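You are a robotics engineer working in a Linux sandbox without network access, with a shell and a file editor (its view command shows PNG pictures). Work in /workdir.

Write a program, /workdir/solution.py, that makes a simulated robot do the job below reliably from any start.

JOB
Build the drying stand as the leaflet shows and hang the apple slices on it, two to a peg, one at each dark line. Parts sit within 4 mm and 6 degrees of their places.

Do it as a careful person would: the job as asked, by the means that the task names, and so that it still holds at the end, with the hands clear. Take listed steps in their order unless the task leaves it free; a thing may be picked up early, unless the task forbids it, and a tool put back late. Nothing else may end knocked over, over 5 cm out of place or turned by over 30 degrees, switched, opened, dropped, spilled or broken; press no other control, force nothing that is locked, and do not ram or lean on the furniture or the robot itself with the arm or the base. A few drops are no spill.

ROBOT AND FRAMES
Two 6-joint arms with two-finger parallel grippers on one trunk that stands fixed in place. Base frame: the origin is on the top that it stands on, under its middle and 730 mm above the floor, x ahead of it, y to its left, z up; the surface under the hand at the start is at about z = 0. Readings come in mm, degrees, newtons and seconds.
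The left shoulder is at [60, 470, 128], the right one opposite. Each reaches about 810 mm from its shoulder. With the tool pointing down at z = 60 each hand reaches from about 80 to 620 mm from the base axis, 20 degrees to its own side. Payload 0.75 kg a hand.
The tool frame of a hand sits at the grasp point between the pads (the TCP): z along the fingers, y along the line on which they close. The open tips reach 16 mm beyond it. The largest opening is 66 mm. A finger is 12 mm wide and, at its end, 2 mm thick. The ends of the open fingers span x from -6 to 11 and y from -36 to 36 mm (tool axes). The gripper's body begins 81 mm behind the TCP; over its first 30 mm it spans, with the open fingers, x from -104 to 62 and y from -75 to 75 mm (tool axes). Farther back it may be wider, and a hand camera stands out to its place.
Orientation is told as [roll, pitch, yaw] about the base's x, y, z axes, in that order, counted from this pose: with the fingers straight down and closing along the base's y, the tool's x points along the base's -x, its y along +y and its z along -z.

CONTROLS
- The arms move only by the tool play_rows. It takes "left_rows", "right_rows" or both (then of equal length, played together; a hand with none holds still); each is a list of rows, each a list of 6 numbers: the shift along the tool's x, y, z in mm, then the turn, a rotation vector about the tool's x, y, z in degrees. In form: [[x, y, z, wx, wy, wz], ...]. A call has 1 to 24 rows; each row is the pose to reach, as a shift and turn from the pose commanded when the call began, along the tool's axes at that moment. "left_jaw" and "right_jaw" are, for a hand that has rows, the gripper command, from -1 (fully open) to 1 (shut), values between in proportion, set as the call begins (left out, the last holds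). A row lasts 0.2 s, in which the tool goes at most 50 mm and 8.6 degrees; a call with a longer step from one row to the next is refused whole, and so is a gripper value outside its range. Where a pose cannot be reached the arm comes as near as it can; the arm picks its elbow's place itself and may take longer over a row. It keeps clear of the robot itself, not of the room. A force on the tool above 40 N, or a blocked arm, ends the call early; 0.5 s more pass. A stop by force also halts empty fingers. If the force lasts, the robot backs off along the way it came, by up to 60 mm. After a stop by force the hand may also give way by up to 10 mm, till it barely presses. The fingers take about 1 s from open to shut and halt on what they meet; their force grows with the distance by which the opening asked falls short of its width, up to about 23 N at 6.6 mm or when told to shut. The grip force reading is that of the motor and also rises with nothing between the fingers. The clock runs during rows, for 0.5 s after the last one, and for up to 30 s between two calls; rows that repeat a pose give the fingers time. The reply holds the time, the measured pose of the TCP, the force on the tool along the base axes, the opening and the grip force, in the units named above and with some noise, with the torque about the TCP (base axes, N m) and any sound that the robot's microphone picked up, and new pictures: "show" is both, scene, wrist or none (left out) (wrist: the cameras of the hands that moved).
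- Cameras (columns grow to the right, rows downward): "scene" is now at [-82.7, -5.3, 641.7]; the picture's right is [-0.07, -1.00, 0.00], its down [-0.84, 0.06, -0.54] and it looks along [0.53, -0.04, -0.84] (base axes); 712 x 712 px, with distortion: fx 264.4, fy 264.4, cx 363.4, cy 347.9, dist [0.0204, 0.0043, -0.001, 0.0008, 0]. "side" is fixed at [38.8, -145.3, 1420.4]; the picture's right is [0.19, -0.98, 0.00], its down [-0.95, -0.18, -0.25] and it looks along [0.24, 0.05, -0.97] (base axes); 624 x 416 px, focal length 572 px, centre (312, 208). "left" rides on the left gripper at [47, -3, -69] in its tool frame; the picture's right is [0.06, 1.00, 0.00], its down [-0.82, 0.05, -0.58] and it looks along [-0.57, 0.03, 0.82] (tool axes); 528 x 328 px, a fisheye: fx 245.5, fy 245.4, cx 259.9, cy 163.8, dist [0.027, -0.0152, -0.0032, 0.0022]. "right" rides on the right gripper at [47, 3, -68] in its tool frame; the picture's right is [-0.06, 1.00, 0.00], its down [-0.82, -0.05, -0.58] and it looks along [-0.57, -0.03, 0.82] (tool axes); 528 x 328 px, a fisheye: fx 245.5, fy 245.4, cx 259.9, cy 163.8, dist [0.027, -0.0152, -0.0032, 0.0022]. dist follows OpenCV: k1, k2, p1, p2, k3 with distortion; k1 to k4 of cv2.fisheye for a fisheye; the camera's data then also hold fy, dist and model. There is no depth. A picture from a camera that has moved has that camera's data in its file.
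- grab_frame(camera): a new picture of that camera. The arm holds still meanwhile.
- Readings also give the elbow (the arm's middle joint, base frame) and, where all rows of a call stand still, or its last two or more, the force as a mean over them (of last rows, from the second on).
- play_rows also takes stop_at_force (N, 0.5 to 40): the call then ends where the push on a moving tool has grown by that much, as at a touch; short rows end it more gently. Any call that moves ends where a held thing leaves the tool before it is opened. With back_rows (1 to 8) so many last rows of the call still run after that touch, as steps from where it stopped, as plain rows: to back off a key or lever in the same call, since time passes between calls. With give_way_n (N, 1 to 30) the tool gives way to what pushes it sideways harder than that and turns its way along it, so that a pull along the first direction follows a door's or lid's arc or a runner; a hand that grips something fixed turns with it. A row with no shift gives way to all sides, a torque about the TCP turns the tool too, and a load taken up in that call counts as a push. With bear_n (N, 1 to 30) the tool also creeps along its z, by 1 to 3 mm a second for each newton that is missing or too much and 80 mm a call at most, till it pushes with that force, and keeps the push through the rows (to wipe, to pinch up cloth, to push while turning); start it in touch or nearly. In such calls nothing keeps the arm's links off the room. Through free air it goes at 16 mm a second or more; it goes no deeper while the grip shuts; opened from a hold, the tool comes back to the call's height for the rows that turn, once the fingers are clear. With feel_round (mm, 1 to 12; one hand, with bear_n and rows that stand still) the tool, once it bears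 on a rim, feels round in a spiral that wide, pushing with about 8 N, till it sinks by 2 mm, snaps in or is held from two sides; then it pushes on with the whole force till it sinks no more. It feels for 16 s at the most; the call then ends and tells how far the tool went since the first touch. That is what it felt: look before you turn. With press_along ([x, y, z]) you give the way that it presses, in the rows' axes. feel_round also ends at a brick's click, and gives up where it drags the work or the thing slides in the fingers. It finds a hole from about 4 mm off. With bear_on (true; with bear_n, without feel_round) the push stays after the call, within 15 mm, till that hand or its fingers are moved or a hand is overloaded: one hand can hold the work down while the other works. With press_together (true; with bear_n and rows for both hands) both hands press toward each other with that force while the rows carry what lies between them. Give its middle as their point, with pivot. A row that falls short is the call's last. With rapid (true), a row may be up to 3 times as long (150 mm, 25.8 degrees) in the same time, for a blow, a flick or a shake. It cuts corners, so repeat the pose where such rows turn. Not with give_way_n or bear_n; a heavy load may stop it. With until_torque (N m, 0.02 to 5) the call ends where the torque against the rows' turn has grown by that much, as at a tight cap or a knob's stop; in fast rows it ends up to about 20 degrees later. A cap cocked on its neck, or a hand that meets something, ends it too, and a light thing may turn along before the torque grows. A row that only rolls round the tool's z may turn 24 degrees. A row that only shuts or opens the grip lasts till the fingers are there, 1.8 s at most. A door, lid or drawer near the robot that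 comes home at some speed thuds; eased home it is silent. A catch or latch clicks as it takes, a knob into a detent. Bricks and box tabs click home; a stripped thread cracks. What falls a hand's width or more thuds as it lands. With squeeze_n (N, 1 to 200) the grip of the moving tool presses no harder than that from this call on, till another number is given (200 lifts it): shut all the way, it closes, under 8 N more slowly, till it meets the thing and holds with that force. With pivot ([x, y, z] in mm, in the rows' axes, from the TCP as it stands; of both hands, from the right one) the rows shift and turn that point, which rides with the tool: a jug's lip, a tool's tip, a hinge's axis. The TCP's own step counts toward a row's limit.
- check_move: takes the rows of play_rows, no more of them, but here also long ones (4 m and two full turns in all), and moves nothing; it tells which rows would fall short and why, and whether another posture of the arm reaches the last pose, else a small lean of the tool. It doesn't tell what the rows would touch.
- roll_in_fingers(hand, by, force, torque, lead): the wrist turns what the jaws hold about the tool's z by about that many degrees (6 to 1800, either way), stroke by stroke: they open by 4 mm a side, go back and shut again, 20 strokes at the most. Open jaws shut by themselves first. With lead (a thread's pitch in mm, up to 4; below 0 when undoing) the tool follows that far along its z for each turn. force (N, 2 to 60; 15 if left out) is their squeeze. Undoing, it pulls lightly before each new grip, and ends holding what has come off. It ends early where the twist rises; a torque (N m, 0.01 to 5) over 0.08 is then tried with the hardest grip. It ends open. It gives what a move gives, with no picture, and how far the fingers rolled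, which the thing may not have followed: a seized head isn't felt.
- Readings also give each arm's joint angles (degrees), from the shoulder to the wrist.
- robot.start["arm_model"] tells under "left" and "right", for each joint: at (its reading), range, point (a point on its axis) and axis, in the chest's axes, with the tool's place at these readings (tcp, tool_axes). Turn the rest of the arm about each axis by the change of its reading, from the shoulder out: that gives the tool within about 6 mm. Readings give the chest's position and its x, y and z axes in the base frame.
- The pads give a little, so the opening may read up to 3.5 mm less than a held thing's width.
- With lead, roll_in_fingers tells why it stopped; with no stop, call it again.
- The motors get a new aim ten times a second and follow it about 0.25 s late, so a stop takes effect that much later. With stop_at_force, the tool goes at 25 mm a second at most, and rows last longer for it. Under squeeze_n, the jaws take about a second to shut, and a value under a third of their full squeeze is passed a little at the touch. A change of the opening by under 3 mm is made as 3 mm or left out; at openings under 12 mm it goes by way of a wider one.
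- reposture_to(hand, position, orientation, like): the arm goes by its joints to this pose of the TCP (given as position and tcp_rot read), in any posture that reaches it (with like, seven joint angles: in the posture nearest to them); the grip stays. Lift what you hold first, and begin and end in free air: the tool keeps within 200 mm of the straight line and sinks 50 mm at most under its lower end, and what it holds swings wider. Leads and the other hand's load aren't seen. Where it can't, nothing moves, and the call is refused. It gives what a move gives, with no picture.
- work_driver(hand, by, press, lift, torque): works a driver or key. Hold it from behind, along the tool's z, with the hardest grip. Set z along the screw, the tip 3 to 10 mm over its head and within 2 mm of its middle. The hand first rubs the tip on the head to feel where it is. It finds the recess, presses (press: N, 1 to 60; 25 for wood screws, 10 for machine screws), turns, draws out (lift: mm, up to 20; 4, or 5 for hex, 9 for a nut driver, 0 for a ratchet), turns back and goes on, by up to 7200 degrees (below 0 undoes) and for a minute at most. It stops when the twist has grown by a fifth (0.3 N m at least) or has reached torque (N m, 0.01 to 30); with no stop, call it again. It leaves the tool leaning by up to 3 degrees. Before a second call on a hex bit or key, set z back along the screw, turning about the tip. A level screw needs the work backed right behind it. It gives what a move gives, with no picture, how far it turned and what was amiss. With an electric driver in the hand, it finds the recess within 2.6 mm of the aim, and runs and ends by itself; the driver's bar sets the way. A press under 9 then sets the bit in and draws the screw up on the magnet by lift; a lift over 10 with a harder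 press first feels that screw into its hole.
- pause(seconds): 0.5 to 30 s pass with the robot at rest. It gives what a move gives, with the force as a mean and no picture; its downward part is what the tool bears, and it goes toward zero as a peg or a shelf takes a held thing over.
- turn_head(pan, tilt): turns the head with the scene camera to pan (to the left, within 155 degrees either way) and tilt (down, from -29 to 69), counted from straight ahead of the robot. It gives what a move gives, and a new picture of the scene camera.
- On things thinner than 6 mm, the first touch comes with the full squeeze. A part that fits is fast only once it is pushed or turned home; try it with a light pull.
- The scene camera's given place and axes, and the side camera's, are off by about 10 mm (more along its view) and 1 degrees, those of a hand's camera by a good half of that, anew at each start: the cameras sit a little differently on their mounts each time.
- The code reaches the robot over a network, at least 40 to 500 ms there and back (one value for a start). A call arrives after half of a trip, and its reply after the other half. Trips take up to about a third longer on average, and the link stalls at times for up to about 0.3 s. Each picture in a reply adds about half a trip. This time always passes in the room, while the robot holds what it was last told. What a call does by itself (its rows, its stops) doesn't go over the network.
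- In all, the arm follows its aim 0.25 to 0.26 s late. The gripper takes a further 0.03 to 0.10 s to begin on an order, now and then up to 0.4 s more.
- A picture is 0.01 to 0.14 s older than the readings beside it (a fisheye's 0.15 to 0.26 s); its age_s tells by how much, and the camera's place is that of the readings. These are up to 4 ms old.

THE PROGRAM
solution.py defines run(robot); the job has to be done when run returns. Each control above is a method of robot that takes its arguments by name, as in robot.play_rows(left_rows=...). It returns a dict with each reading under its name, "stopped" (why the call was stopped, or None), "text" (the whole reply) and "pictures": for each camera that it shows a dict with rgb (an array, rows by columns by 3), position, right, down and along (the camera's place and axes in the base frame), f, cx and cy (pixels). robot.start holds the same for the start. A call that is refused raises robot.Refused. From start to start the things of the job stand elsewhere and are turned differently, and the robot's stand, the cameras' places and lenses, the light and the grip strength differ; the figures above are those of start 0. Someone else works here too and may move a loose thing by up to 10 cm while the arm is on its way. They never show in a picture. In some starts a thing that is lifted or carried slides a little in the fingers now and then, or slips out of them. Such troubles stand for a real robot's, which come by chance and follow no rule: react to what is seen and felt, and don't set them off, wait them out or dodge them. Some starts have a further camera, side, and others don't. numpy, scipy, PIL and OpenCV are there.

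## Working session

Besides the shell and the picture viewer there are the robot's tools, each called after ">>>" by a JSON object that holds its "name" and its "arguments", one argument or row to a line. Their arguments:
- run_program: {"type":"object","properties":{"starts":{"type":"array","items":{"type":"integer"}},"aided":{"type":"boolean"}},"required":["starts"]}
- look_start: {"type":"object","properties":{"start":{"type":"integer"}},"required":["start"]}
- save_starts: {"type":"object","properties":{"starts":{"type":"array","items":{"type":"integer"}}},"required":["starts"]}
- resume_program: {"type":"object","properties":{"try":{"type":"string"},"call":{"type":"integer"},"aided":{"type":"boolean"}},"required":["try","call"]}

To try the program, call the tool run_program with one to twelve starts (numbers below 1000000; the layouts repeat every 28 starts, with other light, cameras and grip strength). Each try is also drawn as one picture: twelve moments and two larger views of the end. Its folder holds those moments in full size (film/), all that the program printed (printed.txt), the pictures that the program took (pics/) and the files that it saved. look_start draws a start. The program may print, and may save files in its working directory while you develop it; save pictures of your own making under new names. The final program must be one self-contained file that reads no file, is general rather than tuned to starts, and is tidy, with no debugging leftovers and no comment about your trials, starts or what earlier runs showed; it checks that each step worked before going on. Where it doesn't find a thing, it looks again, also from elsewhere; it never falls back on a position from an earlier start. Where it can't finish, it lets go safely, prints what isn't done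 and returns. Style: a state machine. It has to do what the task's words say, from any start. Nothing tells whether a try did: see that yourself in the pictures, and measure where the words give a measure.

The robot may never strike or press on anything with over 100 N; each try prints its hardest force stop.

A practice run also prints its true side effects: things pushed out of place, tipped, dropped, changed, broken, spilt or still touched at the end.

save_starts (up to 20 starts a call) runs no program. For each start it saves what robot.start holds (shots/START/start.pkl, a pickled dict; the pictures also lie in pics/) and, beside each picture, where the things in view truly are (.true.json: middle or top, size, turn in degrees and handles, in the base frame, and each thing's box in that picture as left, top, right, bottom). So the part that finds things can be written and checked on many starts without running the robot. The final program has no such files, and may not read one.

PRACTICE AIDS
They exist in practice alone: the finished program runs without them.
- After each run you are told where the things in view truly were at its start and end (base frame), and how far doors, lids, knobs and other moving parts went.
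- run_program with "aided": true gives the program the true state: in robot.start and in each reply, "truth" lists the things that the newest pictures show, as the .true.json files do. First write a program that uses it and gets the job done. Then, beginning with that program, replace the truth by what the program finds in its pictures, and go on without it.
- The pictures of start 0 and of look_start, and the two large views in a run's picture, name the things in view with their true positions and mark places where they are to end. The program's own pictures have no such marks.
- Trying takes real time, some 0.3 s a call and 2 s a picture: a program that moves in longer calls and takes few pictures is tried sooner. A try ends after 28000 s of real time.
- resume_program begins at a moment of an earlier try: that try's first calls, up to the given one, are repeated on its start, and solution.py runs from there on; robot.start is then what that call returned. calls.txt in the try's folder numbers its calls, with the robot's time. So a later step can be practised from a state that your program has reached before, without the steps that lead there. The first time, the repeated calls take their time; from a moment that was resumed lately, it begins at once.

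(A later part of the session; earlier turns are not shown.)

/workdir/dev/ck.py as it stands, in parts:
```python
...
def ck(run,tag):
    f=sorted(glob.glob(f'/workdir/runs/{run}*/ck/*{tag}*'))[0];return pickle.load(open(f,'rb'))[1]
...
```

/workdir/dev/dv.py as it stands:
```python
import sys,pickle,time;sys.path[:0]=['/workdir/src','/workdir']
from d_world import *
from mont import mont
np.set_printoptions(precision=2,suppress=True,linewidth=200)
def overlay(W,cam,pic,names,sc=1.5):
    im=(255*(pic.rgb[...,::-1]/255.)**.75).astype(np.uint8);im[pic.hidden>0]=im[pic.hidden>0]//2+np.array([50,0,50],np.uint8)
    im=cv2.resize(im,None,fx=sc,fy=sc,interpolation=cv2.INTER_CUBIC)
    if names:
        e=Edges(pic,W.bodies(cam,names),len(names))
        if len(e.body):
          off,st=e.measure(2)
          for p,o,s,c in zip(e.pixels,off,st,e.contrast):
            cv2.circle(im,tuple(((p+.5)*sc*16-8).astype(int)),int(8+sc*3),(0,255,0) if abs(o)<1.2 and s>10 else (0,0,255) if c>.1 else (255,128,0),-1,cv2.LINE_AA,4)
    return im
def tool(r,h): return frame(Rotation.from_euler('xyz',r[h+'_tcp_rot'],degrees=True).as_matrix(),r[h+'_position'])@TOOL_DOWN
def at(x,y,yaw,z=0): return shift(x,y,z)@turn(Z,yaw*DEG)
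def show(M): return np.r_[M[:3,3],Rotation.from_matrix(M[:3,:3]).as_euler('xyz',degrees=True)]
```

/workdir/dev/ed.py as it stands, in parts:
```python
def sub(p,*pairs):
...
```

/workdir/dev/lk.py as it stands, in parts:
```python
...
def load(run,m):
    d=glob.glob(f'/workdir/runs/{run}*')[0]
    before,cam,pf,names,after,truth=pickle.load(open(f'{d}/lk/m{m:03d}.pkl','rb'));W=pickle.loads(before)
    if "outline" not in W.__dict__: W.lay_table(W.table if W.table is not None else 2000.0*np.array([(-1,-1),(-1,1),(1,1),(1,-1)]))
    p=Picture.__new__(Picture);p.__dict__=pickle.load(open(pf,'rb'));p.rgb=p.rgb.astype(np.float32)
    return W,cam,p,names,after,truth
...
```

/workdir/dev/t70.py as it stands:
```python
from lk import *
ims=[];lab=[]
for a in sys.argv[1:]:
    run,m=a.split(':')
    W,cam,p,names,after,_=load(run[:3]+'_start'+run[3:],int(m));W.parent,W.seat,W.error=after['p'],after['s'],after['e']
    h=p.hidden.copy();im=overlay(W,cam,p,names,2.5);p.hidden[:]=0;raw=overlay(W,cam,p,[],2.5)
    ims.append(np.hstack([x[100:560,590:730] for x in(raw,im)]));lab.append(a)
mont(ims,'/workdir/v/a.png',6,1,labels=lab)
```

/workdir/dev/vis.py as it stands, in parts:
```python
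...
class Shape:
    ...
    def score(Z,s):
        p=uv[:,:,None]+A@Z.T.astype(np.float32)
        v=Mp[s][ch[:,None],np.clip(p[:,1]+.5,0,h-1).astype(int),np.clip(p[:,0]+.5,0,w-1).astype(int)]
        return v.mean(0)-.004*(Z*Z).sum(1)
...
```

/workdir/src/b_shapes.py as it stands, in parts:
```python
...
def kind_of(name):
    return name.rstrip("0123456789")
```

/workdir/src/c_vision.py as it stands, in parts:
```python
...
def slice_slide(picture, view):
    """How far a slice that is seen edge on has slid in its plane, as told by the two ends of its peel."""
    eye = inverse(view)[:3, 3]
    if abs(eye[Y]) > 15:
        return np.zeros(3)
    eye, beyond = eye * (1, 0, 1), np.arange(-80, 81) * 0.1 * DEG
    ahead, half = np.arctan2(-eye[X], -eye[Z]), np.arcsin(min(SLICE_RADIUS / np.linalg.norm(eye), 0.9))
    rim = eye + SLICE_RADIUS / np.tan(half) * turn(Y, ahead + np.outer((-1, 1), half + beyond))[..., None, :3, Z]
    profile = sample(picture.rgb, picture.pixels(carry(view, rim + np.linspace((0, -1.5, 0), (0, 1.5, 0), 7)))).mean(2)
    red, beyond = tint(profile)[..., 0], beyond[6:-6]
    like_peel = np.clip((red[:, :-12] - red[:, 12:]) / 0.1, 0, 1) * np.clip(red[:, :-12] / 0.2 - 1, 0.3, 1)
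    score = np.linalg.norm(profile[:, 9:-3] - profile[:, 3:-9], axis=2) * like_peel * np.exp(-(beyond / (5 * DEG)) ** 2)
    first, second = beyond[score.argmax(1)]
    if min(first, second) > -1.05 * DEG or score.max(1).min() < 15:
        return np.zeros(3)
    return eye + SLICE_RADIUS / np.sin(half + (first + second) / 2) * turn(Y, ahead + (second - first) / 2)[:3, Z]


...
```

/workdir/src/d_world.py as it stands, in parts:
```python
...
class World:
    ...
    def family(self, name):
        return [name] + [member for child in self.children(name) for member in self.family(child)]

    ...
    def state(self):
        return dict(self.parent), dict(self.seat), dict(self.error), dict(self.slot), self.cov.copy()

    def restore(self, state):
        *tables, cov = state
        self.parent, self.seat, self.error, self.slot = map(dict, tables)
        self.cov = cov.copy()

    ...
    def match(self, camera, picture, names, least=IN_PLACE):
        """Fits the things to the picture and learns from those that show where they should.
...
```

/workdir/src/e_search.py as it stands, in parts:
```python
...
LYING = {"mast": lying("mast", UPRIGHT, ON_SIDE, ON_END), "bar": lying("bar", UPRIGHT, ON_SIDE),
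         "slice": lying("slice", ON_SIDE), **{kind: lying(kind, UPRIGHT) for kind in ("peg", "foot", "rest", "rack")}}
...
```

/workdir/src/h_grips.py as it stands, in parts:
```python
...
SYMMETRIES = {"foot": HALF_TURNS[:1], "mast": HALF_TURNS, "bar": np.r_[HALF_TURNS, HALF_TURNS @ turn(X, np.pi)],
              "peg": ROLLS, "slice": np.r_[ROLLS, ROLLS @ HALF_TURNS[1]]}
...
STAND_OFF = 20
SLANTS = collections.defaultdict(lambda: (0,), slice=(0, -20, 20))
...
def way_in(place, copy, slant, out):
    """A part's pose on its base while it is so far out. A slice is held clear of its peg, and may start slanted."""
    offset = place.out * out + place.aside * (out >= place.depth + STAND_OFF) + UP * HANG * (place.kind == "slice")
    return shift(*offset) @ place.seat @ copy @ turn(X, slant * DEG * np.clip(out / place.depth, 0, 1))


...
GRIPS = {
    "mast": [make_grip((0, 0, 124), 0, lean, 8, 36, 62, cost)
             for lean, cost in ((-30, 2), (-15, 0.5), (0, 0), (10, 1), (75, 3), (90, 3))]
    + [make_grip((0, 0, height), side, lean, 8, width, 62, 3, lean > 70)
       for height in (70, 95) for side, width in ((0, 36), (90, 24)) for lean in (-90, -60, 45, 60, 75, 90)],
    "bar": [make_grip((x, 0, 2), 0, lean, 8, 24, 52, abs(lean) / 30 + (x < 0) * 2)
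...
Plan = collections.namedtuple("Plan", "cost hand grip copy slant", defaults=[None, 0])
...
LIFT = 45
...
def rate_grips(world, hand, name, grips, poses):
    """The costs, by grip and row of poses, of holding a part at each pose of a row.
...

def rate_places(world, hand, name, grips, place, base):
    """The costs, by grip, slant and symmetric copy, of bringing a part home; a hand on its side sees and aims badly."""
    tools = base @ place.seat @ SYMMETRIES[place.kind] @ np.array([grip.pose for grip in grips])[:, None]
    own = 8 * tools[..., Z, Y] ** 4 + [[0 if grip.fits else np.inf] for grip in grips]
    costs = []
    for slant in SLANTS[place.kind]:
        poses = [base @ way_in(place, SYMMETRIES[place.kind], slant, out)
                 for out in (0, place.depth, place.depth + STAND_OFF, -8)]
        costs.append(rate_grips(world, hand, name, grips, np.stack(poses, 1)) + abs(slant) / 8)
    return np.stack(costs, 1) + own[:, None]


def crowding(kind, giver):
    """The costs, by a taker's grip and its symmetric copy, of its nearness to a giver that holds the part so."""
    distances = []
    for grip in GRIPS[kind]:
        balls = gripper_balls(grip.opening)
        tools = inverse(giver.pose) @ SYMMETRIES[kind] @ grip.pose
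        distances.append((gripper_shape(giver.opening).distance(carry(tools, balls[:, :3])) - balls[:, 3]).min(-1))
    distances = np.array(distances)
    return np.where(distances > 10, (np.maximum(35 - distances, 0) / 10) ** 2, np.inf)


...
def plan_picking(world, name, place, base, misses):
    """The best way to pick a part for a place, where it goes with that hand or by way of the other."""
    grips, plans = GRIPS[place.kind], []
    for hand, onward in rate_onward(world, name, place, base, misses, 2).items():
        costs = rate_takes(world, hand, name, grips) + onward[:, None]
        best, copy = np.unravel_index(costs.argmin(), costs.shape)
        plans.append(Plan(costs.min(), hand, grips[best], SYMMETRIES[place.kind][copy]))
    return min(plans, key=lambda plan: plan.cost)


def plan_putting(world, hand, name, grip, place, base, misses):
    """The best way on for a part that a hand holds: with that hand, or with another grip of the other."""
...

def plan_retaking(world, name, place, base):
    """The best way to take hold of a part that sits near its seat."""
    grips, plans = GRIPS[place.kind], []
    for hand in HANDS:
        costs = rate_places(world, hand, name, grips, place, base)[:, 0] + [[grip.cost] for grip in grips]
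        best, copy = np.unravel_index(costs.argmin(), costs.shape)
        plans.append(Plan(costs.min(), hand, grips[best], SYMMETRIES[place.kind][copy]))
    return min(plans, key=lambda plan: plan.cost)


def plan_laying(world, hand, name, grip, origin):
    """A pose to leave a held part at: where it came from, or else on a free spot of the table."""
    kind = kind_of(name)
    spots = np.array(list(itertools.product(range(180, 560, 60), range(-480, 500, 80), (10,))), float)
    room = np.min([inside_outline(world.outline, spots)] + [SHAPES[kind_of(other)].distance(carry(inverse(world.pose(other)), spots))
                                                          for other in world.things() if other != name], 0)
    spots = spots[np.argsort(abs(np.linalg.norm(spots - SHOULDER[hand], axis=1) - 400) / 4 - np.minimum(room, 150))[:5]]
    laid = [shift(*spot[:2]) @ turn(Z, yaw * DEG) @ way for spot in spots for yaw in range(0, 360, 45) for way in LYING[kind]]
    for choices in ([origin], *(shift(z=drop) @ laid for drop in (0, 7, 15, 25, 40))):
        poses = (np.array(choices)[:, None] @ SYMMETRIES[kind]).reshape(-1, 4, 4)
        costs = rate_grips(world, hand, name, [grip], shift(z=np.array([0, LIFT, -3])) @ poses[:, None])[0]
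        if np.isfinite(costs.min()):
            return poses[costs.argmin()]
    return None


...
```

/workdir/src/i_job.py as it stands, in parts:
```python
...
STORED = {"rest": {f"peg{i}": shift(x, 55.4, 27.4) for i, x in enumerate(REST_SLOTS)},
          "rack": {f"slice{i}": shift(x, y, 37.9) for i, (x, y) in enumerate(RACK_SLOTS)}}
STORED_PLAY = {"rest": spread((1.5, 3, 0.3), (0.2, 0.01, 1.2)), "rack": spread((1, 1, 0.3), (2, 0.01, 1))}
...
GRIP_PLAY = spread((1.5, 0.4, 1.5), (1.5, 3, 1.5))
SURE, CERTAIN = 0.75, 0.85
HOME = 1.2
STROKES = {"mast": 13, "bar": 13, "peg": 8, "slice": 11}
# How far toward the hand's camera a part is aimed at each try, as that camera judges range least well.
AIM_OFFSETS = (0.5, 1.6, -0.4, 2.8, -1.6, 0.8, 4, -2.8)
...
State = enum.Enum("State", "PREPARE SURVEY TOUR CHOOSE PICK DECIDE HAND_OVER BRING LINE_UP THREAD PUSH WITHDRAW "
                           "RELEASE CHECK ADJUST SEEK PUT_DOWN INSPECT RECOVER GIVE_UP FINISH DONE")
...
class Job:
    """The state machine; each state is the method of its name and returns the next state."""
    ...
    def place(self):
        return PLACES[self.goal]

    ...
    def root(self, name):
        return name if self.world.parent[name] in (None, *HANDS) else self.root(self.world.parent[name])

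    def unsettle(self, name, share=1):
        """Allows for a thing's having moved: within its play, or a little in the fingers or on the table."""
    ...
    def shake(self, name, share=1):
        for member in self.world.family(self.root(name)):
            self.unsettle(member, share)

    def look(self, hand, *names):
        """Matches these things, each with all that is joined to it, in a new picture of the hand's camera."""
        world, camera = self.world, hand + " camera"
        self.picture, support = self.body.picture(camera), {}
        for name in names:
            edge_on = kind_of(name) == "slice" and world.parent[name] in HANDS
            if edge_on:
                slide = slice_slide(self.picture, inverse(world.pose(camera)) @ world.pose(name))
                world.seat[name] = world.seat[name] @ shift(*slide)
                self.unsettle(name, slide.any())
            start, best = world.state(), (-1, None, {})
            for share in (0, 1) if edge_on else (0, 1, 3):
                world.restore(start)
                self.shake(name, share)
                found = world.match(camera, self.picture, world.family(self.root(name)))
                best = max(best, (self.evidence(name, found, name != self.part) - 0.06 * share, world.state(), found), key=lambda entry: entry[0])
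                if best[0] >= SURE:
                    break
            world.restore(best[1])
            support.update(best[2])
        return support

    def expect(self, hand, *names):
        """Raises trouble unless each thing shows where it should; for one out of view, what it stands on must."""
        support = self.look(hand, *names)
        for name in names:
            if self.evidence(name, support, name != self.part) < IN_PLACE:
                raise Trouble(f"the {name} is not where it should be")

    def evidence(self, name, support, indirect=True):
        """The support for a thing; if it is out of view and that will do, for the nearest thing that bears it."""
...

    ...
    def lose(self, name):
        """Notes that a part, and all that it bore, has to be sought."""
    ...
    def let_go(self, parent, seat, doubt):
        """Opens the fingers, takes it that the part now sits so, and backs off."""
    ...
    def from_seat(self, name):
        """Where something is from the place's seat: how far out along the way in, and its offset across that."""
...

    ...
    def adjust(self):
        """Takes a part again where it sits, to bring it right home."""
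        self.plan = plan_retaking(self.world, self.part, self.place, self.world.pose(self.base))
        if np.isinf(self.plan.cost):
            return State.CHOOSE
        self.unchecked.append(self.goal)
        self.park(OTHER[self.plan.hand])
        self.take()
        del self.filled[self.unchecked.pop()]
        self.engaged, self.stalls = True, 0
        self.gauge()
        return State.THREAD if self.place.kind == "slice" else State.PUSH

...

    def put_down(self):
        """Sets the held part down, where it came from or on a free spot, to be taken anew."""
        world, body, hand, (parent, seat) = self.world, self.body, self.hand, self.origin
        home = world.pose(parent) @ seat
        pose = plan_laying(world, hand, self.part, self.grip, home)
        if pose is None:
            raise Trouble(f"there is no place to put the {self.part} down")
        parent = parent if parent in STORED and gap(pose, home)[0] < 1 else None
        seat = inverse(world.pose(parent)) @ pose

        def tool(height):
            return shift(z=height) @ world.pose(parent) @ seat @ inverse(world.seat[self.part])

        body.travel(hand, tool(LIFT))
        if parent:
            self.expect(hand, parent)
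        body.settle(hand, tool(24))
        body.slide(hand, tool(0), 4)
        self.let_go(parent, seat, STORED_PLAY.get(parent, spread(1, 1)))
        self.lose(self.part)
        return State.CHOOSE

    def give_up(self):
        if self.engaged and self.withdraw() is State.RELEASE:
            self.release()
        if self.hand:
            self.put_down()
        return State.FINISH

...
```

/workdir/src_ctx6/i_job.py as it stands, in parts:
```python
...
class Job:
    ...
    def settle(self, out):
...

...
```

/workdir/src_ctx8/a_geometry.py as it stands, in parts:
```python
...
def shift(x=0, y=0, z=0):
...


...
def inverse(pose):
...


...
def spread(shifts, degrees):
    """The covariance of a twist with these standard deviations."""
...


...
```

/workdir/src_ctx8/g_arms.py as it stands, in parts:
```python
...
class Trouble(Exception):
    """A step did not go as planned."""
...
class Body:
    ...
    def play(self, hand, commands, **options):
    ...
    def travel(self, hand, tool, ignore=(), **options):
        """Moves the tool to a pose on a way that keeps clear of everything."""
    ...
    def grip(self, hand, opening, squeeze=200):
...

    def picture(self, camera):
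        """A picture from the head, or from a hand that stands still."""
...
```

```bash
cd /workdir; sed -n 1,262p src/b_shapes.py
```

```text
from a_geometry import *

# ---------------------------------------------------------------- the shapes of the things

TABLE, WOOD, SHADE, BROWN, FLESH, PEEL, BLUE, WHITE, BLACK = range(9)
# For each colour: log(red / green), log(blue / green), and 0.4 log(brightness / the table's).
TINTS = np.array([(-0.27, -0.02, 0), (0.21, -0.44, 0.2), (0.25, -0.45, -0.2), (0.5, -0.68, 0), (0.03, -0.33, 0.16),
                  (0.7, -0.4, 0), (-0.5, 0.65, -0.25), (0, 0, 0.36), (0, 0, -0.36)], np.float32)

BOARD_TOP, SOCKET_TOP, SOCKET_Y = 25, 58, 55
MAST_HEIGHT, FORK_FLOOR = 145, 115
HOLES = (-125, -45, 45, 125)
PEG_RADIUS, PEG_LENGTH, TENON, DARK_LINES = 5.5, 112, 22, (36, 82)
SLICE_RADIUS, CORE_RADIUS, SLICE_HALF = 31.2, 11.3, 4
REST_SLOTS = (-63, -21, 21, 63)
RACK_SLOTS = tuple(itertools.product((-40, 40), (-66, -22, 22, 66)))


class Shape:
    """A thing's solids, and points along the edges that a picture may show of them.

    A point with a radius stands for a rounded edge or a rod, whose outline depends on the view.
    A point with an inward direction borders a patch of its own colour; one with an outward direction
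    shows from that side only. Rods and rings lie along y.
    """

    def __init__(self, colour):
        self.colour = colour
        self.boxes, self.rods, self.pieces = [], [], []
        self.edge(np.zeros((0, 3)), 0)

    def box(self, x, y, z):
        self.boxes.append(np.array([sorted(x), sorted(y), sorted(z)], float).T)

    def edge(self, points, along, colour=None, inward=0, radius=0, slope=0, outward=0):
        ones, threes = np.ones(len(points), int), np.ones((len(points), 3))
        self.pieces.append((points, along * threes, (colour or self.colour) * ones, inward * threes,
                            radius * ones, slope * ones, outward * threes, len(self.pieces) * ones))

    def line(self, a, b, **details):
        a, b = np.array(a, float), np.array(b, float)
        length = np.linalg.norm(b - a)
        steps = np.linspace(1.5, length - 1.5, max(1, int(length / 1.5) - 1))
        self.edge(a + steps[:, None] * unit(b - a), unit(b - a), **details)

    def rectangle(self, x, y, z, hollow=False):
        corners = np.array([(x[0], y[0], z), (x[1], y[0], z), (x[1], y[1], z), (x[0], y[1], z)])
        for a, b in zip(corners, np.roll(corners, 1, 0)):
            self.line(a, b, **(dict(colour=SHADE, inward=unit(corners.mean(0) - (a + b) / 2)) if hollow else {}))

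    def posts(self, x, y, z):
        for at in itertools.product(x, y):
            self.line((*at, z[0]), (*at, z[1]))

    def rounded_box(self, x, y, z, radius):
        self.box(*[(low + 0.3 * radius, high - 0.3 * radius) for low, high in (x, y, z)])
        low, high = np.array([x, y, z], float).T + [[radius], [-radius]]
        for axis, signs in itertools.product(range(3), itertools.product((-1, 1), repeat=2)):
            outward = np.insert(signs, axis, 0)
            self.line(np.where(outward > 0, high, low), np.where(outward < 0, low, high),
                      radius=radius, outward=outward)

    def ring(self, middle, radius, hollow=False, **details):
        angles = np.linspace(0, 2 * np.pi, max(20, int(radius * 5)), endpoint=False)
        spokes = np.c_[np.cos(angles), 0 * angles, np.sin(angles)]
        self.edge(middle + radius * spokes, np.cross(spokes, (0, 1, 0)),
                  **(dict(colour=SHADE, inward=-spokes) if hollow else details))

    def band(self, y, half, radius, colour):
        for side in (-1, 1):
            self.ring((0, y + side * half, 0), radius, colour=colour, inward=(0, -side, 0))

    def flanks(self, y, radii, colour=None):
        share = np.linspace(0, 1, max(3, int((y[1] - y[0]) / 1.5) + 1))[1:-1]
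        points = np.outer(y[0] + share * (y[1] - y[0]), (0, 1, 0))
        for side in (1, -1):
            self.edge(points, (0, 1, 0), colour, radius=side * (radii[0] + share * (radii[1] - radii[0])),
                      slope=(radii[1] - radii[0]) / (y[1] - y[0]))

    def finish(self):
        (self.points, self.along, self.colours, self.inward, self.radius, self.slope, self.outward,
         self.piece) = [np.concatenate(column) for column in zip(*self.pieces)]
        self.boxes = np.array(self.boxes).reshape(-1, 2, 3)
        rods = [[(-r, y0, -r), (r, y1, r)] for y0, y1, r, _ in self.rods]
        self.hull = np.concatenate([self.boxes, np.array(rods, float).reshape(-1, 2, 3)])
        spots = np.r_[self.hull.reshape(-1, 3), self.points]
        self.bounds = np.array([spots.min(0), spots.max(0)])
        self.middle, self.size = self.bounds.mean(0), np.linalg.norm(np.ptp(self.bounds, axis=0)) / 2
        return self

    def distance(self, points):
        """How far points lie outside the solids; below zero inside."""
        points = points[..., None, :]
        beyond = [np.maximum(self.boxes[:, 0] - points, points - self.boxes[:, 1])]
        for y0, y1, radius, core in self.rods:
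            spoke = np.hypot(points[..., X], points[..., Z])
            beyond.append(np.stack([np.maximum(spoke - radius, core - spoke if core else -radius),
                                    np.maximum(y0 - points[..., Y], points[..., Y] - y1), 0 * spoke - radius], -1))
        beyond = np.concatenate(beyond, -2)
        return (np.linalg.norm(np.maximum(beyond, 0), axis=-1) + np.minimum(beyond.max(-1), 0)).min(-1)

    def filling(self, count):
        """Points spread at random through the solids."""
        points = RANDOM.uniform(*self.bounds, (30 * count, 3))
        return points[self.distance(points) < 0][:count]

    def outline(self, eye):
        """The edge points and their directions as seen from the eye, and which of them apply."""
        points, along = self.points.copy(), self.along.copy()
        valid = ~self.outward.any(1) | ((unit(eye - points) * self.outward).sum(1) > 0.2)
        curved = self.radius != 0
        radius, slope, outward = self.radius[curved], self.slope[curved], self.outward[curved]
        sight = eye - points[curved]
        ahead = (sight * along[curved]).sum(1)
        sight -= ahead[:, None] * along[curved]
        cosine = (abs(radius) + slope * ahead) / (np.linalg.norm(sight, axis=1) + 1e-9)
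        side = np.cross(along[curved], unit(sight))
        side *= np.sign(np.where(outward.any(1), (side * outward).sum(1), radius))[:, None]
        normal = unit(sight) * cosine[:, None] + side * np.sqrt(np.maximum(1 - cosine ** 2, 0))[:, None]
        valid[curved] = (abs(cosine) < 1) & (normal * outward >= 0).all(1)
        points[curved] += abs(radius)[:, None] * normal
        along[curved] += slope[:, None] * normal
        return points, along, valid

    def cast(self, eye, rays, shrink=0):
        """How far each ray from the eye goes till it meets a solid."""
        rays = np.where(abs(rays) < 1e-9, 1e-9, rays)
        a = (self.boxes[:, 0] + shrink - eye) / rays[:, None]
        b = (self.boxes[:, 1] - shrink - eye) / rays[:, None]
        enter, leave = np.minimum(a, b).max(2), np.maximum(a, b).min(2)
        depth = np.where((enter < leave) & (enter > 0), enter, np.inf).min(1, initial=np.inf)
        square = rays[:, X] ** 2 + rays[:, Z] ** 2
        nearest = -(eye[X] * rays[:, X] + eye[Z] * rays[:, Z]) / square
        miss = eye[X] ** 2 + eye[Z] ** 2 - nearest ** 2 * square
        for y0, y1, radius, core in self.rods:
            a, b = (y0 + shrink - eye[Y]) / rays[:, Y], (y1 - shrink - eye[Y]) / rays[:, Y]
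            half = np.sqrt(np.maximum((radius - shrink) ** 2 - miss, 0) / square)
            enter = np.maximum(np.minimum(a, b), nearest - half)
            leave = np.minimum(np.maximum(a, b), nearest + half)
            if core:
                half = np.sqrt(np.maximum((core + shrink) ** 2 - miss, 0) / square)
                enter = np.where(abs(enter - nearest) < half, nearest + half, enter)
            depth = np.minimum(depth, np.where((enter < leave) & (enter > 0), enter, np.inf))
        return depth


def foot_shape():
    """The origin is under the board's middle; the pegs will point to -y."""
    shape = Shape(WOOD)
    shape.rounded_box((-160, 160), (-85, 85), (0, BOARD_TOP), 5.6)
    shape.box((-150, 150), (-75, 75), (0, BOARD_TOP))
    x, y, z = (-22.4, 22.4), (SOCKET_Y - 28.4, SOCKET_Y + 28.4), (BOARD_TOP, SOCKET_TOP)
    for side in (-1, 1):
        for chamfer in (0, 1.8):
            height = (BOARD_TOP, SOCKET_TOP - 2 + chamfer / 0.9)
            shape.box((side * (12.4 + chamfer), side * 22.4), y, height)
            shape.box(x, (SOCKET_Y + side * (18.4 + chamfer), SOCKET_Y + side * 28.4), height)
    shape.rectangle(x, y, SOCKET_TOP)
    shape.posts(x, y, z)
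    shape.rectangle((-14.2, 14.2), (SOCKET_Y - 20.2, SOCKET_Y + 20.2), SOCKET_TOP)
    shape.rectangle((-12.4, 12.4), (SOCKET_Y - 18.4, SOCKET_Y + 18.4), SOCKET_TOP - 2, hollow=True)
    return shape.finish()


def mast_shape():
    """The origin is under the mast; the fork is open along x."""
    shape, x, y, chamfer = Shape(WOOD), (-12, 12), (-18, 18), MAST_HEIGHT - 3
    shape.box(x, y, (0, FORK_FLOOR))
    shape.rectangle(x, y, 0)
    shape.posts(x, y, (0, chamfer))
    shape.posts(x, (-7.4, 7.4), (FORK_FLOOR, chamfer))
    for side in (-1, 1):
        shape.box(x, (side * 7.4, side * 18), (FORK_FLOOR - 1, chamfer))
        shape.box((-10.9, 10.9), (side * 8.8, side * 18), (FORK_FLOOR - 1, MAST_HEIGHT))
        shape.rectangle((-10.9, 10.9), (side * 8.8, side * 18), MAST_HEIGHT)
        shape.line((side * 12, -7.4, FORK_FLOOR), (side * 12, 7.4, FORK_FLOOR))
    return shape.finish()


def bar_shape():
    """The origin is in the middle of the waist; the holes run along y."""
    shape, y, z = Shape(WOOD), (-12, 12), (-15, 15)
    shape.box((-14, 14), (-7, 7), z)
    for side in (-1, 1):
        shape.box((side * 12.5, side * 150), y, z)
        shape.posts((side * 12.5, side * 150), y, z)
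        for height in z:
            shape.line((-12.5, side * 7, height), (12.5, side * 7, height))
            shape.line((side * 150, -12, height), (side * 150, 12, height))
            for face in (-1, 1):
                shape.line((side * 12.5, face * 12, height), (side * 150, face * 12, height))
                shape.line((side * 12.5, face * 7, height), (side * 12.5, face * 12, height))
        for x in HOLES:
            shape.ring((x, side * 12, 0), 4.1, hollow=True)
    return shape.finish()


def peg_shape():
    """The origin is in the shoulder; the tenon points to +y."""
    shape = Shape(WOOD)
    shape.rods = [(5 - PEG_LENGTH, 0, PEG_RADIUS, 0), (-PEG_LENGTH, 0, 3, 0), (-1, TENON - 3, 4, 0), (0, TENON, 2, 0)]
    shape.flanks((-PEG_LENGTH, 5 - PEG_LENGTH), (3, PEG_RADIUS))
    shape.flanks((5 - PEG_LENGTH, 0), (PEG_RADIUS, PEG_RADIUS))
    shape.flanks((0, TENON - 3), (4, 4))
    shape.flanks((TENON - 3, TENON), (4, 2))
    for y, radius in ((-PEG_LENGTH, 3), (0, PEG_RADIUS), (TENON, 2)):
        shape.ring((0, y, 0), radius)
    for line in DARK_LINES:
        shape.band(-line, 0.9, PEG_RADIUS, SHADE)
    return shape.finish()


def slice_shape():
    shape = Shape(FLESH)
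    shape.rods = [(-SLICE_HALF, SLICE_HALF, SLICE_RADIUS, CORE_RADIUS)]
    shape.flanks((-SLICE_HALF, SLICE_HALF), (SLICE_RADIUS, SLICE_RADIUS), PEEL)
    shape.band(0, 2.75, SLICE_RADIUS, PEEL)
    for side in (-1, 1):
        for radius in (SLICE_RADIUS, CORE_RADIUS):
            shape.ring((0, side * SLICE_HALF, 0), radius, outward=(0, side, 0))
    return shape.finish()


def rest_shape():
    """The pegs lie along y."""
    shape = Shape(BROWN)
    shape.rounded_box((-85, 85), (-50, 50), (0, 7.7), 2)
    ends = [-85] + [x + side * 7.3 for x in REST_SLOTS for side in (-1, 1)] + [85]
    for rail in ((-44.5, -34.4), (34.4, 44.5)):
        shape.box((-85, 85), rail, (0, 21))
        for tooth in zip(ends[::2], ends[1::2]):
            shape.box(tooth, rail, (16, 28))
            shape.rectangle(tooth, rail, 28)
    return shape.finish()


def rack_shape():
    """The slices face along y."""
    shape = Shape(BLUE)
    shape.rounded_box((-80, 80), (-85, 85), (0, 7), 1.5)
    for x, y in RACK_SLOTS:
        for side in (-1, 1):
            shape.box((x - 32.5, x + 32.5), (y + side * 5, y + side * 8), (0, 24))
    return shape.finish()


def leaflet_shape():
    """A tent whose ridge runs along x."""
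    shape = Shape(WHITE)
    for level in range(10):
        half = 96.5 * (1 - level / 10)
        shape.box((-210, 210), (-half, half), (26.5 * level, 26.5 * (level + 1)))
    shape.rectangle((-210, 210), (-96.5, 96.5), 0)
    for x, y in itertools.product((-210, 210), (-96.5, 96.5)):
        shape.line((x, y, 0), (x, 0, 265))
    return shape.finish()


SHAPES = {"foot": foot_shape(), "mast": mast_shape(), "bar": bar_shape(), "peg": peg_shape(),
          "slice": slice_shape(), "rest": rest_shape(), "rack": rack_shape(), "leaflet": leaflet_shape()}

# Each edge of a finger: its two ends, and the way from it into the finger.
```

```bash
cd /workdir/dev; python t70.py 02984:286 02984:290 02984:302 02984:305 02984:324 02984:348
```

```text
(no output)
```

View /workdir/v/a.png

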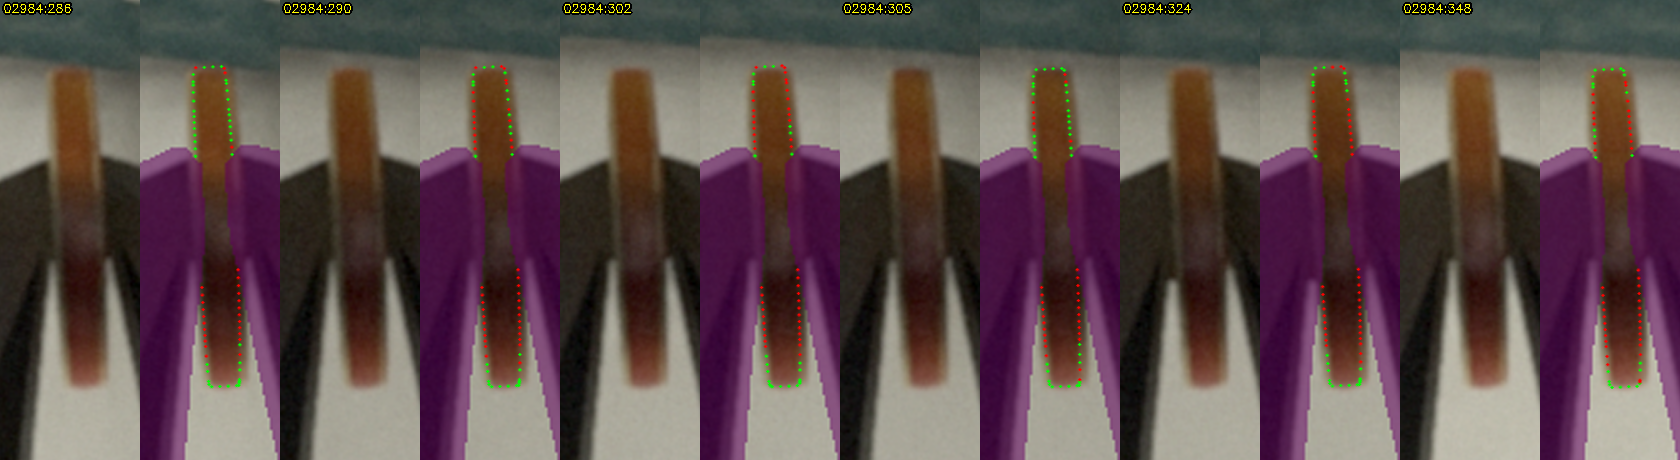

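```bash
cd /workdir; cp -r src src_ctx9; cat > dev/e100.py <<'EOF'
from ed import sub
sub('c_vision.py',
('''    """How far a slice that is seen edge on has slid in its plane, as told by the two ends of its peel."""
    eye = inverse(view)[:3, 3]
    if abs(eye[Y]) > 15:
        return np.zeros(3)
''','''    """How far a slice that is seen edge on has slid in its plane, if the two ends of its peel show."""
    eye = inverse(view)[:3, 3]
    if abs(eye[Y]) > 15:
        return None
'''),
('''    first, second = beyond[score.argmax(1)]
    if min(first, second) > -1.05 * DEG or score.max(1).min() < 15:
        return np.zeros(3)
''','''    if score.max(1).min() < 15:
        return None
    first, second = beyond[score.argmax(1)]
    if min(first, second) > -1.05 * DEG:
        return np.zeros(3)
'''))
sub('i_job.py',
(('''    def look(self, hand, *names):''','''    def expect('''),'''    def look(self, hand, *names):
        """The supports for these things, and for all that is joined to them, in a new picture of the hand's camera."""
        self.picture = self.body.picture(hand + " camera")
        return {member: share for name in names for member, share in self.fit(hand + " camera", name).items()}

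    def fit(self, camera, name):
        """Matches a thing where it should be and then, till it shows well, allows for more and more play."""
        world, slide = self.world, None
        edge_on = kind_of(name) == "slice" and world.parent[name] in HANDS
        if edge_on:
            slide = slice_slide(self.picture, inverse(world.pose(camera)) @ world.pose(name))
        if slide is not None:
            world.seat[name] = world.seat[name] @ shift(*slide)
            self.unsettle(name, slide.any())
        start, best = world.state(), (-1, None, {})
        for share in (0, 1) if edge_on else (0, 1, 3):
            world.restore(start)
            self.shake(name, share)
            found = world.match(camera, self.picture, world.family(self.root(name)))
            if slide is not None:
                found[name] = found.get(name, 0) + PEEL_CREDIT
            merit = self.evidence(name, found, name != self.part) - 0.06 * share
            best = max(best, (merit, world.state(), found), key=lambda entry: entry[0])
            if best[0] >= SURE:
                break
        world.restore(best[1])
        return best[2]

'''),
('''SURE, CERTAIN = 0.75, 0.85
''','''SURE, CERTAIN = 0.75, 0.85
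# The support that the two ends of its peel give to a held slice, whose other edges are faint in the shade.
PEEL_CREDIT = 0.33
'''),
(('''    def put_down(self):''','''    def give_up('''),'''    def put_down(self):
        """Sets the held part down to be taken anew: where it came from or, if that doesn't show, on a free spot."""
        world, body, hand = self.world, self.body, self.hand
        home = world.pose(self.origin[0]) @ self.origin[1]
        for homes in ([home], []):
            pose = plan_laying(world, hand, self.part, self.grip, homes)
            if pose is None:
                raise Trouble(f"there is no place to put the {self.part} down")
            parent = self.origin[0] if self.origin[0] in STORED and gap(pose, home)[0] < 1 else None
            seat = inverse(world.pose(parent)) @ pose
            body.travel(hand, shift(z=LIFT) @ pose @ inverse(world.seat[self.part]))
            if not parent or max(self.look(hand, parent).values(), default=SURE) >= IN_PLACE:
                break
        tool = world.pose(parent) @ seat @ inverse(world.seat[self.part])
        body.settle(hand, shift(z=24) @ tool)
        body.slide(hand, tool, 4)
        self.let_go(parent, seat, STORED_PLAY.get(parent, spread(1, 1)))
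        self.lose(self.part)
        return State.CHOOSE

'''),
('''plan_retaking(self.world, self.part, self.place, self.world.pose(self.base))''',
 '''plan_retaking(self.world, self.part, self.place, self.world.pose(self.base), self.from_seat(self.part)[0])'''))
sub('h_grips.py',
(('''def rate_places(''','''def crowding('''),'''def rate_places(world, hand, name, grips, place, base, outs=None):
    """The costs, by grip, slant and symmetric copy, of bringing a part home; a hand on its side sees and aims badly."""
    tools = base @ place.seat @ SYMMETRIES[place.kind] @ np.array([grip.pose for grip in grips])[:, None]
    own = 8 * tools[..., Z, Y] ** 4 + [[0 if grip.fits else np.inf] for grip in grips]
    costs = []
    for slant in SLANTS[place.kind]:
        poses = [base @ way_in(place, SYMMETRIES[place.kind], slant, out)
                 for out in (*(outs or (0, place.depth, place.depth + STAND_OFF)), -8)]
        costs.append(rate_grips(world, hand, name, grips, np.stack(poses, 1)) + abs(slant) / 8)
    return np.stack(costs, 1) + own[:, None]


'''),
(('''def plan_retaking(''','''        best, copy = np.unravel_index(costs.argmin(), costs.shape)
        plans.append(Plan(costs.min(), hand, grips[best], SYMMETRIES[place.kind][copy]))
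    return min(plans, key=lambda plan: plan.cost)


def plan_laying'''),'''def plan_retaking(world, name, place, base, out):
    """The best way to take hold of a part that sits so far out from its seat."""
    grips, plans = GRIPS[place.kind], []
    for hand in HANDS:
        costs = np.maximum(*[rate_places(world, hand, name, grips, place, base, [at])[:, 0] for at in (out, 0)])
        costs += [[grip.cost] for grip in grips]
'''),
('''def plan_laying(world, hand, name, grip, origin):
    """A pose to leave a held part at: where it came from, or else on a free spot of the table."""''',
'''def plan_laying(world, hand, name, grip, homes):
    """A pose to leave a held part at: one of these, or else on a free spot of the table."""'''),
('''    for choices in ([origin], *(shift(z=drop) @ laid for drop in (0, 7, 15, 25, 40))):
''','''    for choices in filter(len, (homes, *(shift(z=drop) @ laid for drop in (0, 7, 15, 25, 40)))):
'''))
EOF
cd dev; PYTHONPATH=. python e100.py; cd ..; diff -r src src_ctx9 -x __pycache__ | head -5; cat dev/ck.py; ls runs/029_start84/ck | grep -i "adjust\|put_down"
```

```text
diff -r -x __pycache__ src/c_vision.py src_ctx9/c_vision.py
81c81
<     """How far a slice that is seen edge on has slid in its plane, if the two ends of its peel show."""
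---
>     """How far a slice that is seen edge on has slid in its plane, as told by the two ends of its peel."""
from dv import *
import glob,i_job as J
from i_job import *
def ck(run,tag):
    f=sorted(glob.glob(f'/workdir/runs/{run}*/ck/*{tag}*'))[0];return pickle.load(open(f,'rb'))[1]
def who(sp,q):
    out=[];B=sp.bodies
    for b in B:
        sp.bodies=[b];out.append(round(float(sp.clearance(q[None])[0]),1))
    sp.bodies=B;return out
0506_PUT_DOWN_1098.0.pkl
0543_PUT_DOWN_1178.4.pkl
0592_ADJUST_1273.1.pkl
0690_ADJUST_1504.5.pkl
```

```bash
cd /workdir/dev; cat > t80.py <<'EOF'
from ck import *
for tag in('0592_ADJUST','0690_ADJUST'):
    j=ck('029_start84',tag);out=j.from_seat(j.part)[0]
    p=plan_retaking(j.world,j.part,j.place,j.world.pose(j.base),out);print(tag,out,p.cost,p.hand,p.grip.cost)
j=ck('029_start84','0506_PUT')
home=j.world.pose(j.origin[0])@j.origin[1]
for h in([home],[]):
    p=plan_laying(j.world,j.hand,j.part,j.grip,h);print(None if p is None else p.round(2))
EOF
python t80.py
cat > t81.py <<'EOF'
from lk import *
import re
L=pickle.load(open('/tmp/held.pkl','rb'))
for d in sorted(glob.glob('/workdir/runs/029_*')):
    run=d.split('/')[-1];st='';seen=set()
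    for l in open(d+'/log.txt'):
        if l.startswith('=='): st=l.split()[4]
        m=re.match(r' +m(\d+) c(\d+) [lr] s(\d):([\d.]+)$',l.rstrip())
        if m and st in('PICK','BRING','LINE_UP','THREAD','HAND_OVER','WITHDRAW'):
            try: W,cam,p,names,after,_=load(run,int(m[1]))
            except FileNotFoundError: continue
            if W.parent[names[0]] in HANDS and m[2] not in seen:
                seen.add(m[2]);L.append((run,int(m[1]),st,names[0],float(m[4])))
print(len(L));R=[]
for run,m,st,name,sup in L:
    W,cam,p,names,after,_=load(run,m)
    j=i_job.Job.__new__(i_job.Job);j.world=W;j.part=name;j.picture=p
    sl=slice_slide(p,inverse(W.pose(cam))@W.pose(name))
    s=j.fit(cam,name).get(name,0);R.append((run,m,st,sup,s,sl is None))
    if s<0.75 or sl is None: print(run[-2:],m,st,sup,'%.2f'%s,sl)
EOF
time python t81.py
```

```text
0592_ADJUST 12.313873910468885 15.075969196591013 right 2
0690_ADJUST 18.094804810898836 inf right 2
[[   0.22   -0.97   -0.12  506.55]
 [   0.84    0.25   -0.49 -394.06]
 [   0.5     0.01    0.87   38.11]
 [   0.      0.      0.      1.  ]]
None
1133
58 338 THREAD 0.16 0.16 None
65 192 LINE_UP 0.96 0.97 None
65 194 LINE_UP 0.97 0.98 None
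65 196 THREAD 0.89 0.89 None
67 252 PICK 0.87 0.96 None
67 253 HAND_OVER 0.79 0.91 None
67 332 THREAD 0.86 0.86 None
68 278 PICK 0.95 0.97 None
70 268 BRING 0.95 0.95 None
70 298 THREAD 0.93 0.93 None
70 350 THREAD 0.84 0.85 None
71 350 LINE_UP 0.91 0.91 None
71 388 THREAD 1.0 1.00 None
72 336 PICK 0.95 0.86 None
80 226 LINE_UP 0.94 0.91 None
76 239 THREAD 0.97 0.97 None
76 295 THREAD 0.93 0.93 None
84 208 THREAD 0.87 0.86 None
84 210 THREAD 0.89 0.90 None
84 244 THREAD 0.85 0.85 None
84 289 THREAD 0.37 0.71 [0. 0. 0.]
84 301 THREAD 0.35 0.68 [0. 0. 0.]
84 347 THREAD 0.38 0.68 [0. 0. 0.]
84 404 THREAD 0.72 0.73 None
real	1m14.218s
user	1m10.048s
sys	0m2.517s
```

```bash
cd /workdir/dev; grep -n -B6 -A12 "m338 " ../runs/025_start58/log.txt | cut -c1-150 | grep -v "      c"; python t70.py 02558:338 02558:339 02984:404; cat > t82.py <<'EOF'
from ck import *
j=ck('029_start84','0690_ADJUST');out=j.from_seat(j.part)[0];W=j.world;pl=j.place;base=W.pose(j.base)
grips=GRIPS['slice']
for at in(out,12,6,0):
    c=rate_places(W,'right',j.part,grips,pl,base,[at]);print(at,c.min(2).round(1).T)
print(W.pose(j.part).round(1),W.pose('leaflet').round(1))
j=ck('029_start84','0506_PUT');W=j.world
print(LYING['slice'],j.grip)
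EOF
python t82.py; cat ../src/f_plan.py; sed -n 262,317p ../src/b_shapes.py
```

```text
629-   m335 c408 r foot:0.86 mast:0.92 bar:0.88 p1:0.80 s4:0.71 s6:0.73
630-   m336 c408 r s1:0.76
631-== c409 t855 real881 THREAD slice1 outer line of peg 3 right
632-push [ -0.6 -36.5   6.   -0.2   0.1  -0. ]
634-   m337 c411 r foot:0.90 mast:0.97 bar:0.90 p0:1.00 p1:0.94 s4:0.84 s6:0.69
635:   m338 c411 r s1:0.16
636-   m339 c411 r s1:0.56
637-     [ 0.2 -5.4  5.5 -2.7 -0.5 -2. ] [3.8, 7.3, 0.8]
639-== c412 t860 real888 RELEASE slice1 outer line of peg 3 right
642-   m340 c417 r foot:0.96 mast:0.93 bar:0.91 p0:1.00 p1:0.73 s1:0.63 s4:0.86 s6:0.73
643-   m341 c417 r foot:0.96 mast:0.93 bar:0.89 p0:1.00 p1:0.73 s1:0.65 s4:0.86 s6:0.77
644-   m342 c417 r foot:0.96 mast:0.93 bar:0.87 p0:1.00 p1:0.88 s1:0.62 s4:0.84 s6:0.87
645-   m343 c417 r s1:0.64
646-   m344 c417 r s1:0.65
647-   m345 c417 r s1:0.62
18.094804810898836 [[ inf  inf  inf  inf  inf  inf  inf]
 [ inf  inf  inf  inf  inf  inf  inf]
 [ inf 15.9  inf 14.5  inf  inf  inf]]
12 [[ inf  inf 19.4  inf  inf  inf  inf]
 [ inf  inf  inf  inf  inf  inf  inf]
 [ inf 15.4  inf 14.5  inf  inf  inf]]
6 [[ inf  inf  inf  inf  inf  inf  inf]
 [ inf  inf  inf  inf  inf  inf  inf]
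 [ inf 15.2  inf 14.5  inf  inf  inf]]
0 [[ inf 16.7  inf 15.9  inf  inf  inf]
 [ inf 19.2  inf 18.4  inf  inf  inf]
 [ inf 19.2  inf 18.4  inf  inf  inf]]
[[ -1.    0.1   0.  628.1]
 [ -0.1  -1.    0.1 -73.2]
 [  0.    0.1   1.  136.1]
 [  0.    0.    0.    1. ]] [[  0.    1.    0.  630.5]
 [ -1.    0.    0.  221.6]
 [  0.    0.    1.    0. ]
 [  0.    0.    0.    1. ]]
[array([[ 1.,  0.,  0.,  0.],
       [ 0.,  0., -1.,  0.],
       [ 0.,  1.,  0.,  4.],
       [ 0.,  0.,  0.,  1.]])] Grip(pose=array([[-0.87, -0.01, -0.5 ,  4.49],
       [ 0.  ,  1.  , -0.01,  0.33],
       [ 0.5 , -0.01, -0.87, 28.76],
       [ 0.  ,  0.  ,  0.  ,  1.  ]]), width=8, opening=24, cost=2, fits=True)
from e_search import *

# ---------------------------------------------------------------- planning moves

ROOMY = 40
TRAVEL_MARGIN = 22
JOINT_LEVERS = np.array([500, 500, 400, 150, 200, 100])
BODY_BALLS = np.array([(x, y, -88, 22) for x in (-15, 15) for y in (-60, -30, 0, 30, 60)]
                      + [(-5, 0, -120, 38), (0, 0, -160, 46), (0, 0, -200, 48), (-90, 0, -118, 34),
                         (-50, 0, -125, 25), (52, 0, -78, 19), (42, 0, -100, 24)], float)
LINK_BALLS = {1: np.array([(0, 0, z, 50) for z in (215, 290)], float),
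              2: np.array([(x, 0, 0, 50) for x in (0, 60, 120, 180, 240)], float)}


def gripper_balls(opening):
    """Balls (x, y, z, radius) that fill the gripper."""
    balls = [(22, 17, -52, 12)]
    for depth in (1.5, 7, 15, 26, 41, 59, 76):
        (x0, x1), y = finger_section(depth)
        radius = np.ptp(y) / 2
        balls += [(x, np.mean(y), 16 - depth, radius) for x in np.linspace(x0 + radius, x1 - radius, 3)]
    balls = np.array(balls) + (0, opening / 2, 0, 0)
    return np.r_[balls, balls * (1, -1, 1, 1), BODY_BALLS]


def load_balls(shape, seat):
    """Balls that cover a held thing."""
    size = np.ptp(shape.bounds, axis=0)
    counts = np.ceil(size / max(size.min(), 12) - 0.3).astype(int)
    cells = (np.array(list(np.ndindex(*counts))) + 0.5) * size / counts + shape.bounds[0]
    return np.c_[carry(seat, cells), np.full(len(cells), 0.7 * (size / counts).max())]


class Space:
    """The free room of one arm, with its fingers opened so far and with what it holds."""

    def __init__(self, world, hand, opening, ignore=(), other_arm=True):
        self.hand, self.wall = hand, world.table.bounds[1, X]
        held = world.children(hand)
        self.balls = np.concatenate([gripper_balls(opening)] + [
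            load_balls(SHAPES[kind_of(name)], world.seat[name]) for name in held if name not in ignore])
        names = [name for name in world.things() if name not in held and name not in ignore]
        self.bodies = [(SHAPES[kind_of(name)], pose) for name, pose in zip(names, world.poses(names))]
        self.bodies += [(TRUNK_SHAPE, np.eye(4))] + (world.arm_bodies(OTHER[hand]) if other_arm else [])

    def clearance(self, joints):
        """For each posture: the least distance to anything, ROOMY at the most."""
        frames = links(self.hand, joints)
        parts = [(frames[-1], self.balls)] + [(frames[link], balls) for link, balls in LINK_BALLS.items()]
        centres = np.concatenate([carry(pose, balls[:, :3]) for pose, balls in parts], -2)
        radii = np.concatenate([balls[:, 3] for _, balls in parts]) + 0 * centres[..., Z]
        free = np.minimum(np.minimum(centres[..., Z], self.wall - centres[..., X]) - radii, ROOMY)
        for shape, pose in self.bodies:
            local = carry(inverse(pose), centres)
            near = np.maximum(shape.bounds[0] - local, local - shape.bounds[1]).max(-1) < radii + free
            free[near] = np.minimum(free[near], shape.distance(local[near]) - radii[near])
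        return free.min(-1)

    def route(self, start, goal):
        """Postures from start to goal with free straight ways between them; None if there are none."""
        ends = np.array([start, goal])
        slack = np.minimum(self.clearance(ends), TRAVEL_MARGIN) - 2
        tools = forward(self.hand, ends)
        raised = solve(self.hand, np.concatenate([shift(z=np.array([40, 90, 160])) @ tools[:, None],
                                                  tools[:, None] @ shift(z=np.array([-40, -90]))], 1)).reshape(-1, 6)
        for count, widening in ((0, 0.15), (60, 0.15), (300, 0.1), (300, 0.02)):
            blend = start + RANDOM.uniform(0, 1, (count, 1)) * (goal - start)
            nodes = np.r_[raised, blend + RANDOM.normal((0, -15, 0, 0, 0, 0), (20, 20, 20, 15, 20, 30), (count, 6)) * DEG]
            nodes = np.r_[ends, nodes[(leeway(nodes) > 0) & (self.clearance(nodes) > TRAVEL_MARGIN)]]
            costs, proved = 30 + np.linalg.norm((nodes[:, None] - nodes) * JOINT_LEVERS, axis=-1), set()
            for _ in range(150):
                lengths, before = dijkstra(costs, indices=0, return_predecessors=True)
                if np.isinf(lengths[1]):
                    break
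                chain = [1]
                while chain[0]:
                    chain.insert(0, before[chain[0]])
                for a, b in set(zip(chain, chain[1:])) - proved:
                    if not self.passable(nodes[a], nodes[b], ends, slack, widening):
                        costs[a, b] = np.inf
                        break
                    proved.add((a, b))
                else:
                    return nodes[chain]
        return None

    def passable(self, a, b, ends, slack, widening):
        """The margin may be smaller only near the ends of the whole route."""
        way = np.linspace(a, b, int(np.linalg.norm((b - a) * JOINT_LEVERS) / 12) + 2)
        from_ends = np.linalg.norm((way[:, None] - ends) * JOINT_LEVERS, axis=-1)
        return (self.clearance(way) >= np.minimum((slack + widening * from_ends).min(1), TRAVEL_MARGIN)).all()
# Each edge of a finger: its two ends, and the way from it into the finger.
FINGER_EDGES = np.array([
    [(-2.3, 0.3, 12.2), (-20.7, 5.45, -38.8), (0, 1, 0)], [(14.5, 15.2, -13.3), (8.85, 3.1, 14.8), (-1, 0, 0)],
    [(6.9, 4.8, -25.3), (10.0, 6.5, -41.9), (1, 0, 0)], [(10.5, 6.55, -43.4), (15.8, 7.2, -49.1), (1, 0, 1)],
    [(12.2, 7.8, -55.9), (5.8, 7.6, -56.0), (0, 0, -1)]])
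FINGER_HIDES = np.array([
    [(-30, 8, -65), (-5, 0, 14), (5.5, -0.3, 17), (8.5, 2.2, 17), (20, 27, -40), (20, 70, -55), (-30, 70, -75)],
    [(-30, 8, -65), (21, 6, -42), (24, 6, -45), (24, 27, -45), (24, 70, -55), (0, 70, -75), (-30, 70, -75)]])


def on_finger(points, side, opening):
    """Points of a finger, told from its inner face, in the tool's frame."""
    return (np.asarray(points, float) + (0, opening / 2, 0)) * (1, side, 1)


def open_fingers_shape(opening):
    shape = Shape(TABLE)
    for side, (a, b, inward) in itertools.product((-1, 1), FINGER_EDGES):
        shape.line(*on_finger((a, b), side, opening), colour=BLACK, inward=inward * (1, side, 1))
    return shape.finish()


def finger_section(depth):
    """The span in x and in y of a finger, so far behind its tip."""
    return (-5 - 0.3 * depth, 7 + 0.2 * depth), (0.1 * depth, 2 + 0.43 * depth)


@functools.lru_cache(None)
def gripper_shape(opening):
    shape, depths = Shape(BLACK), (0, 6, 14, 24, 36, 52, 72, 90)
    for side, (near, far) in itertools.product((-1, 1), zip(depths, depths[1:])):
        x, y = finger_section(min(far, 72))
        shape.box((x[0], x[1] + 12 * (far == 72)), side * (opening / 2 + np.array([0.1 * near, y[1]])), (16 - near, 16 - far))
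    shape.box((-33, 33), (-78, 78), (-104, -72))
    shape.box((-115, 66), (-24, 24), (-145, -92))
    shape.box((33, 66), (-16, 16), (-95, -62))
    shape.box((-40, 40), (-40, 40), (-235, -100))
    return shape.finish()


def block_shape(*boxes, colour=BLACK):
    shape = Shape(colour)
    for box in boxes:
        shape.box(*box)
    return shape.finish()


UPPER_ARM_SHAPE = block_shape(((-35, 35), (-45, 45), (0, 340)), ((0, 95), (-45, 45), (250, 345)))
FOREARM_SHAPE = block_shape(((-40, 320), (-38, 38), (-38, 38)))
TRUNK_SHAPE = block_shape(((-60, 35), (-40, 40), (0, 200)), ((-130, 10), (-45, 45), (200, 560)),
                          *[((-140, 150), (y - 100, y + 100), (0, 25)) for y in (-470, 470)],
                          *[((-10, 130), (y - 70, y + 70), (0, 170)) for y in (-470, 470)])


def kind_of(name):
    return name.rstrip("0123456789")
```

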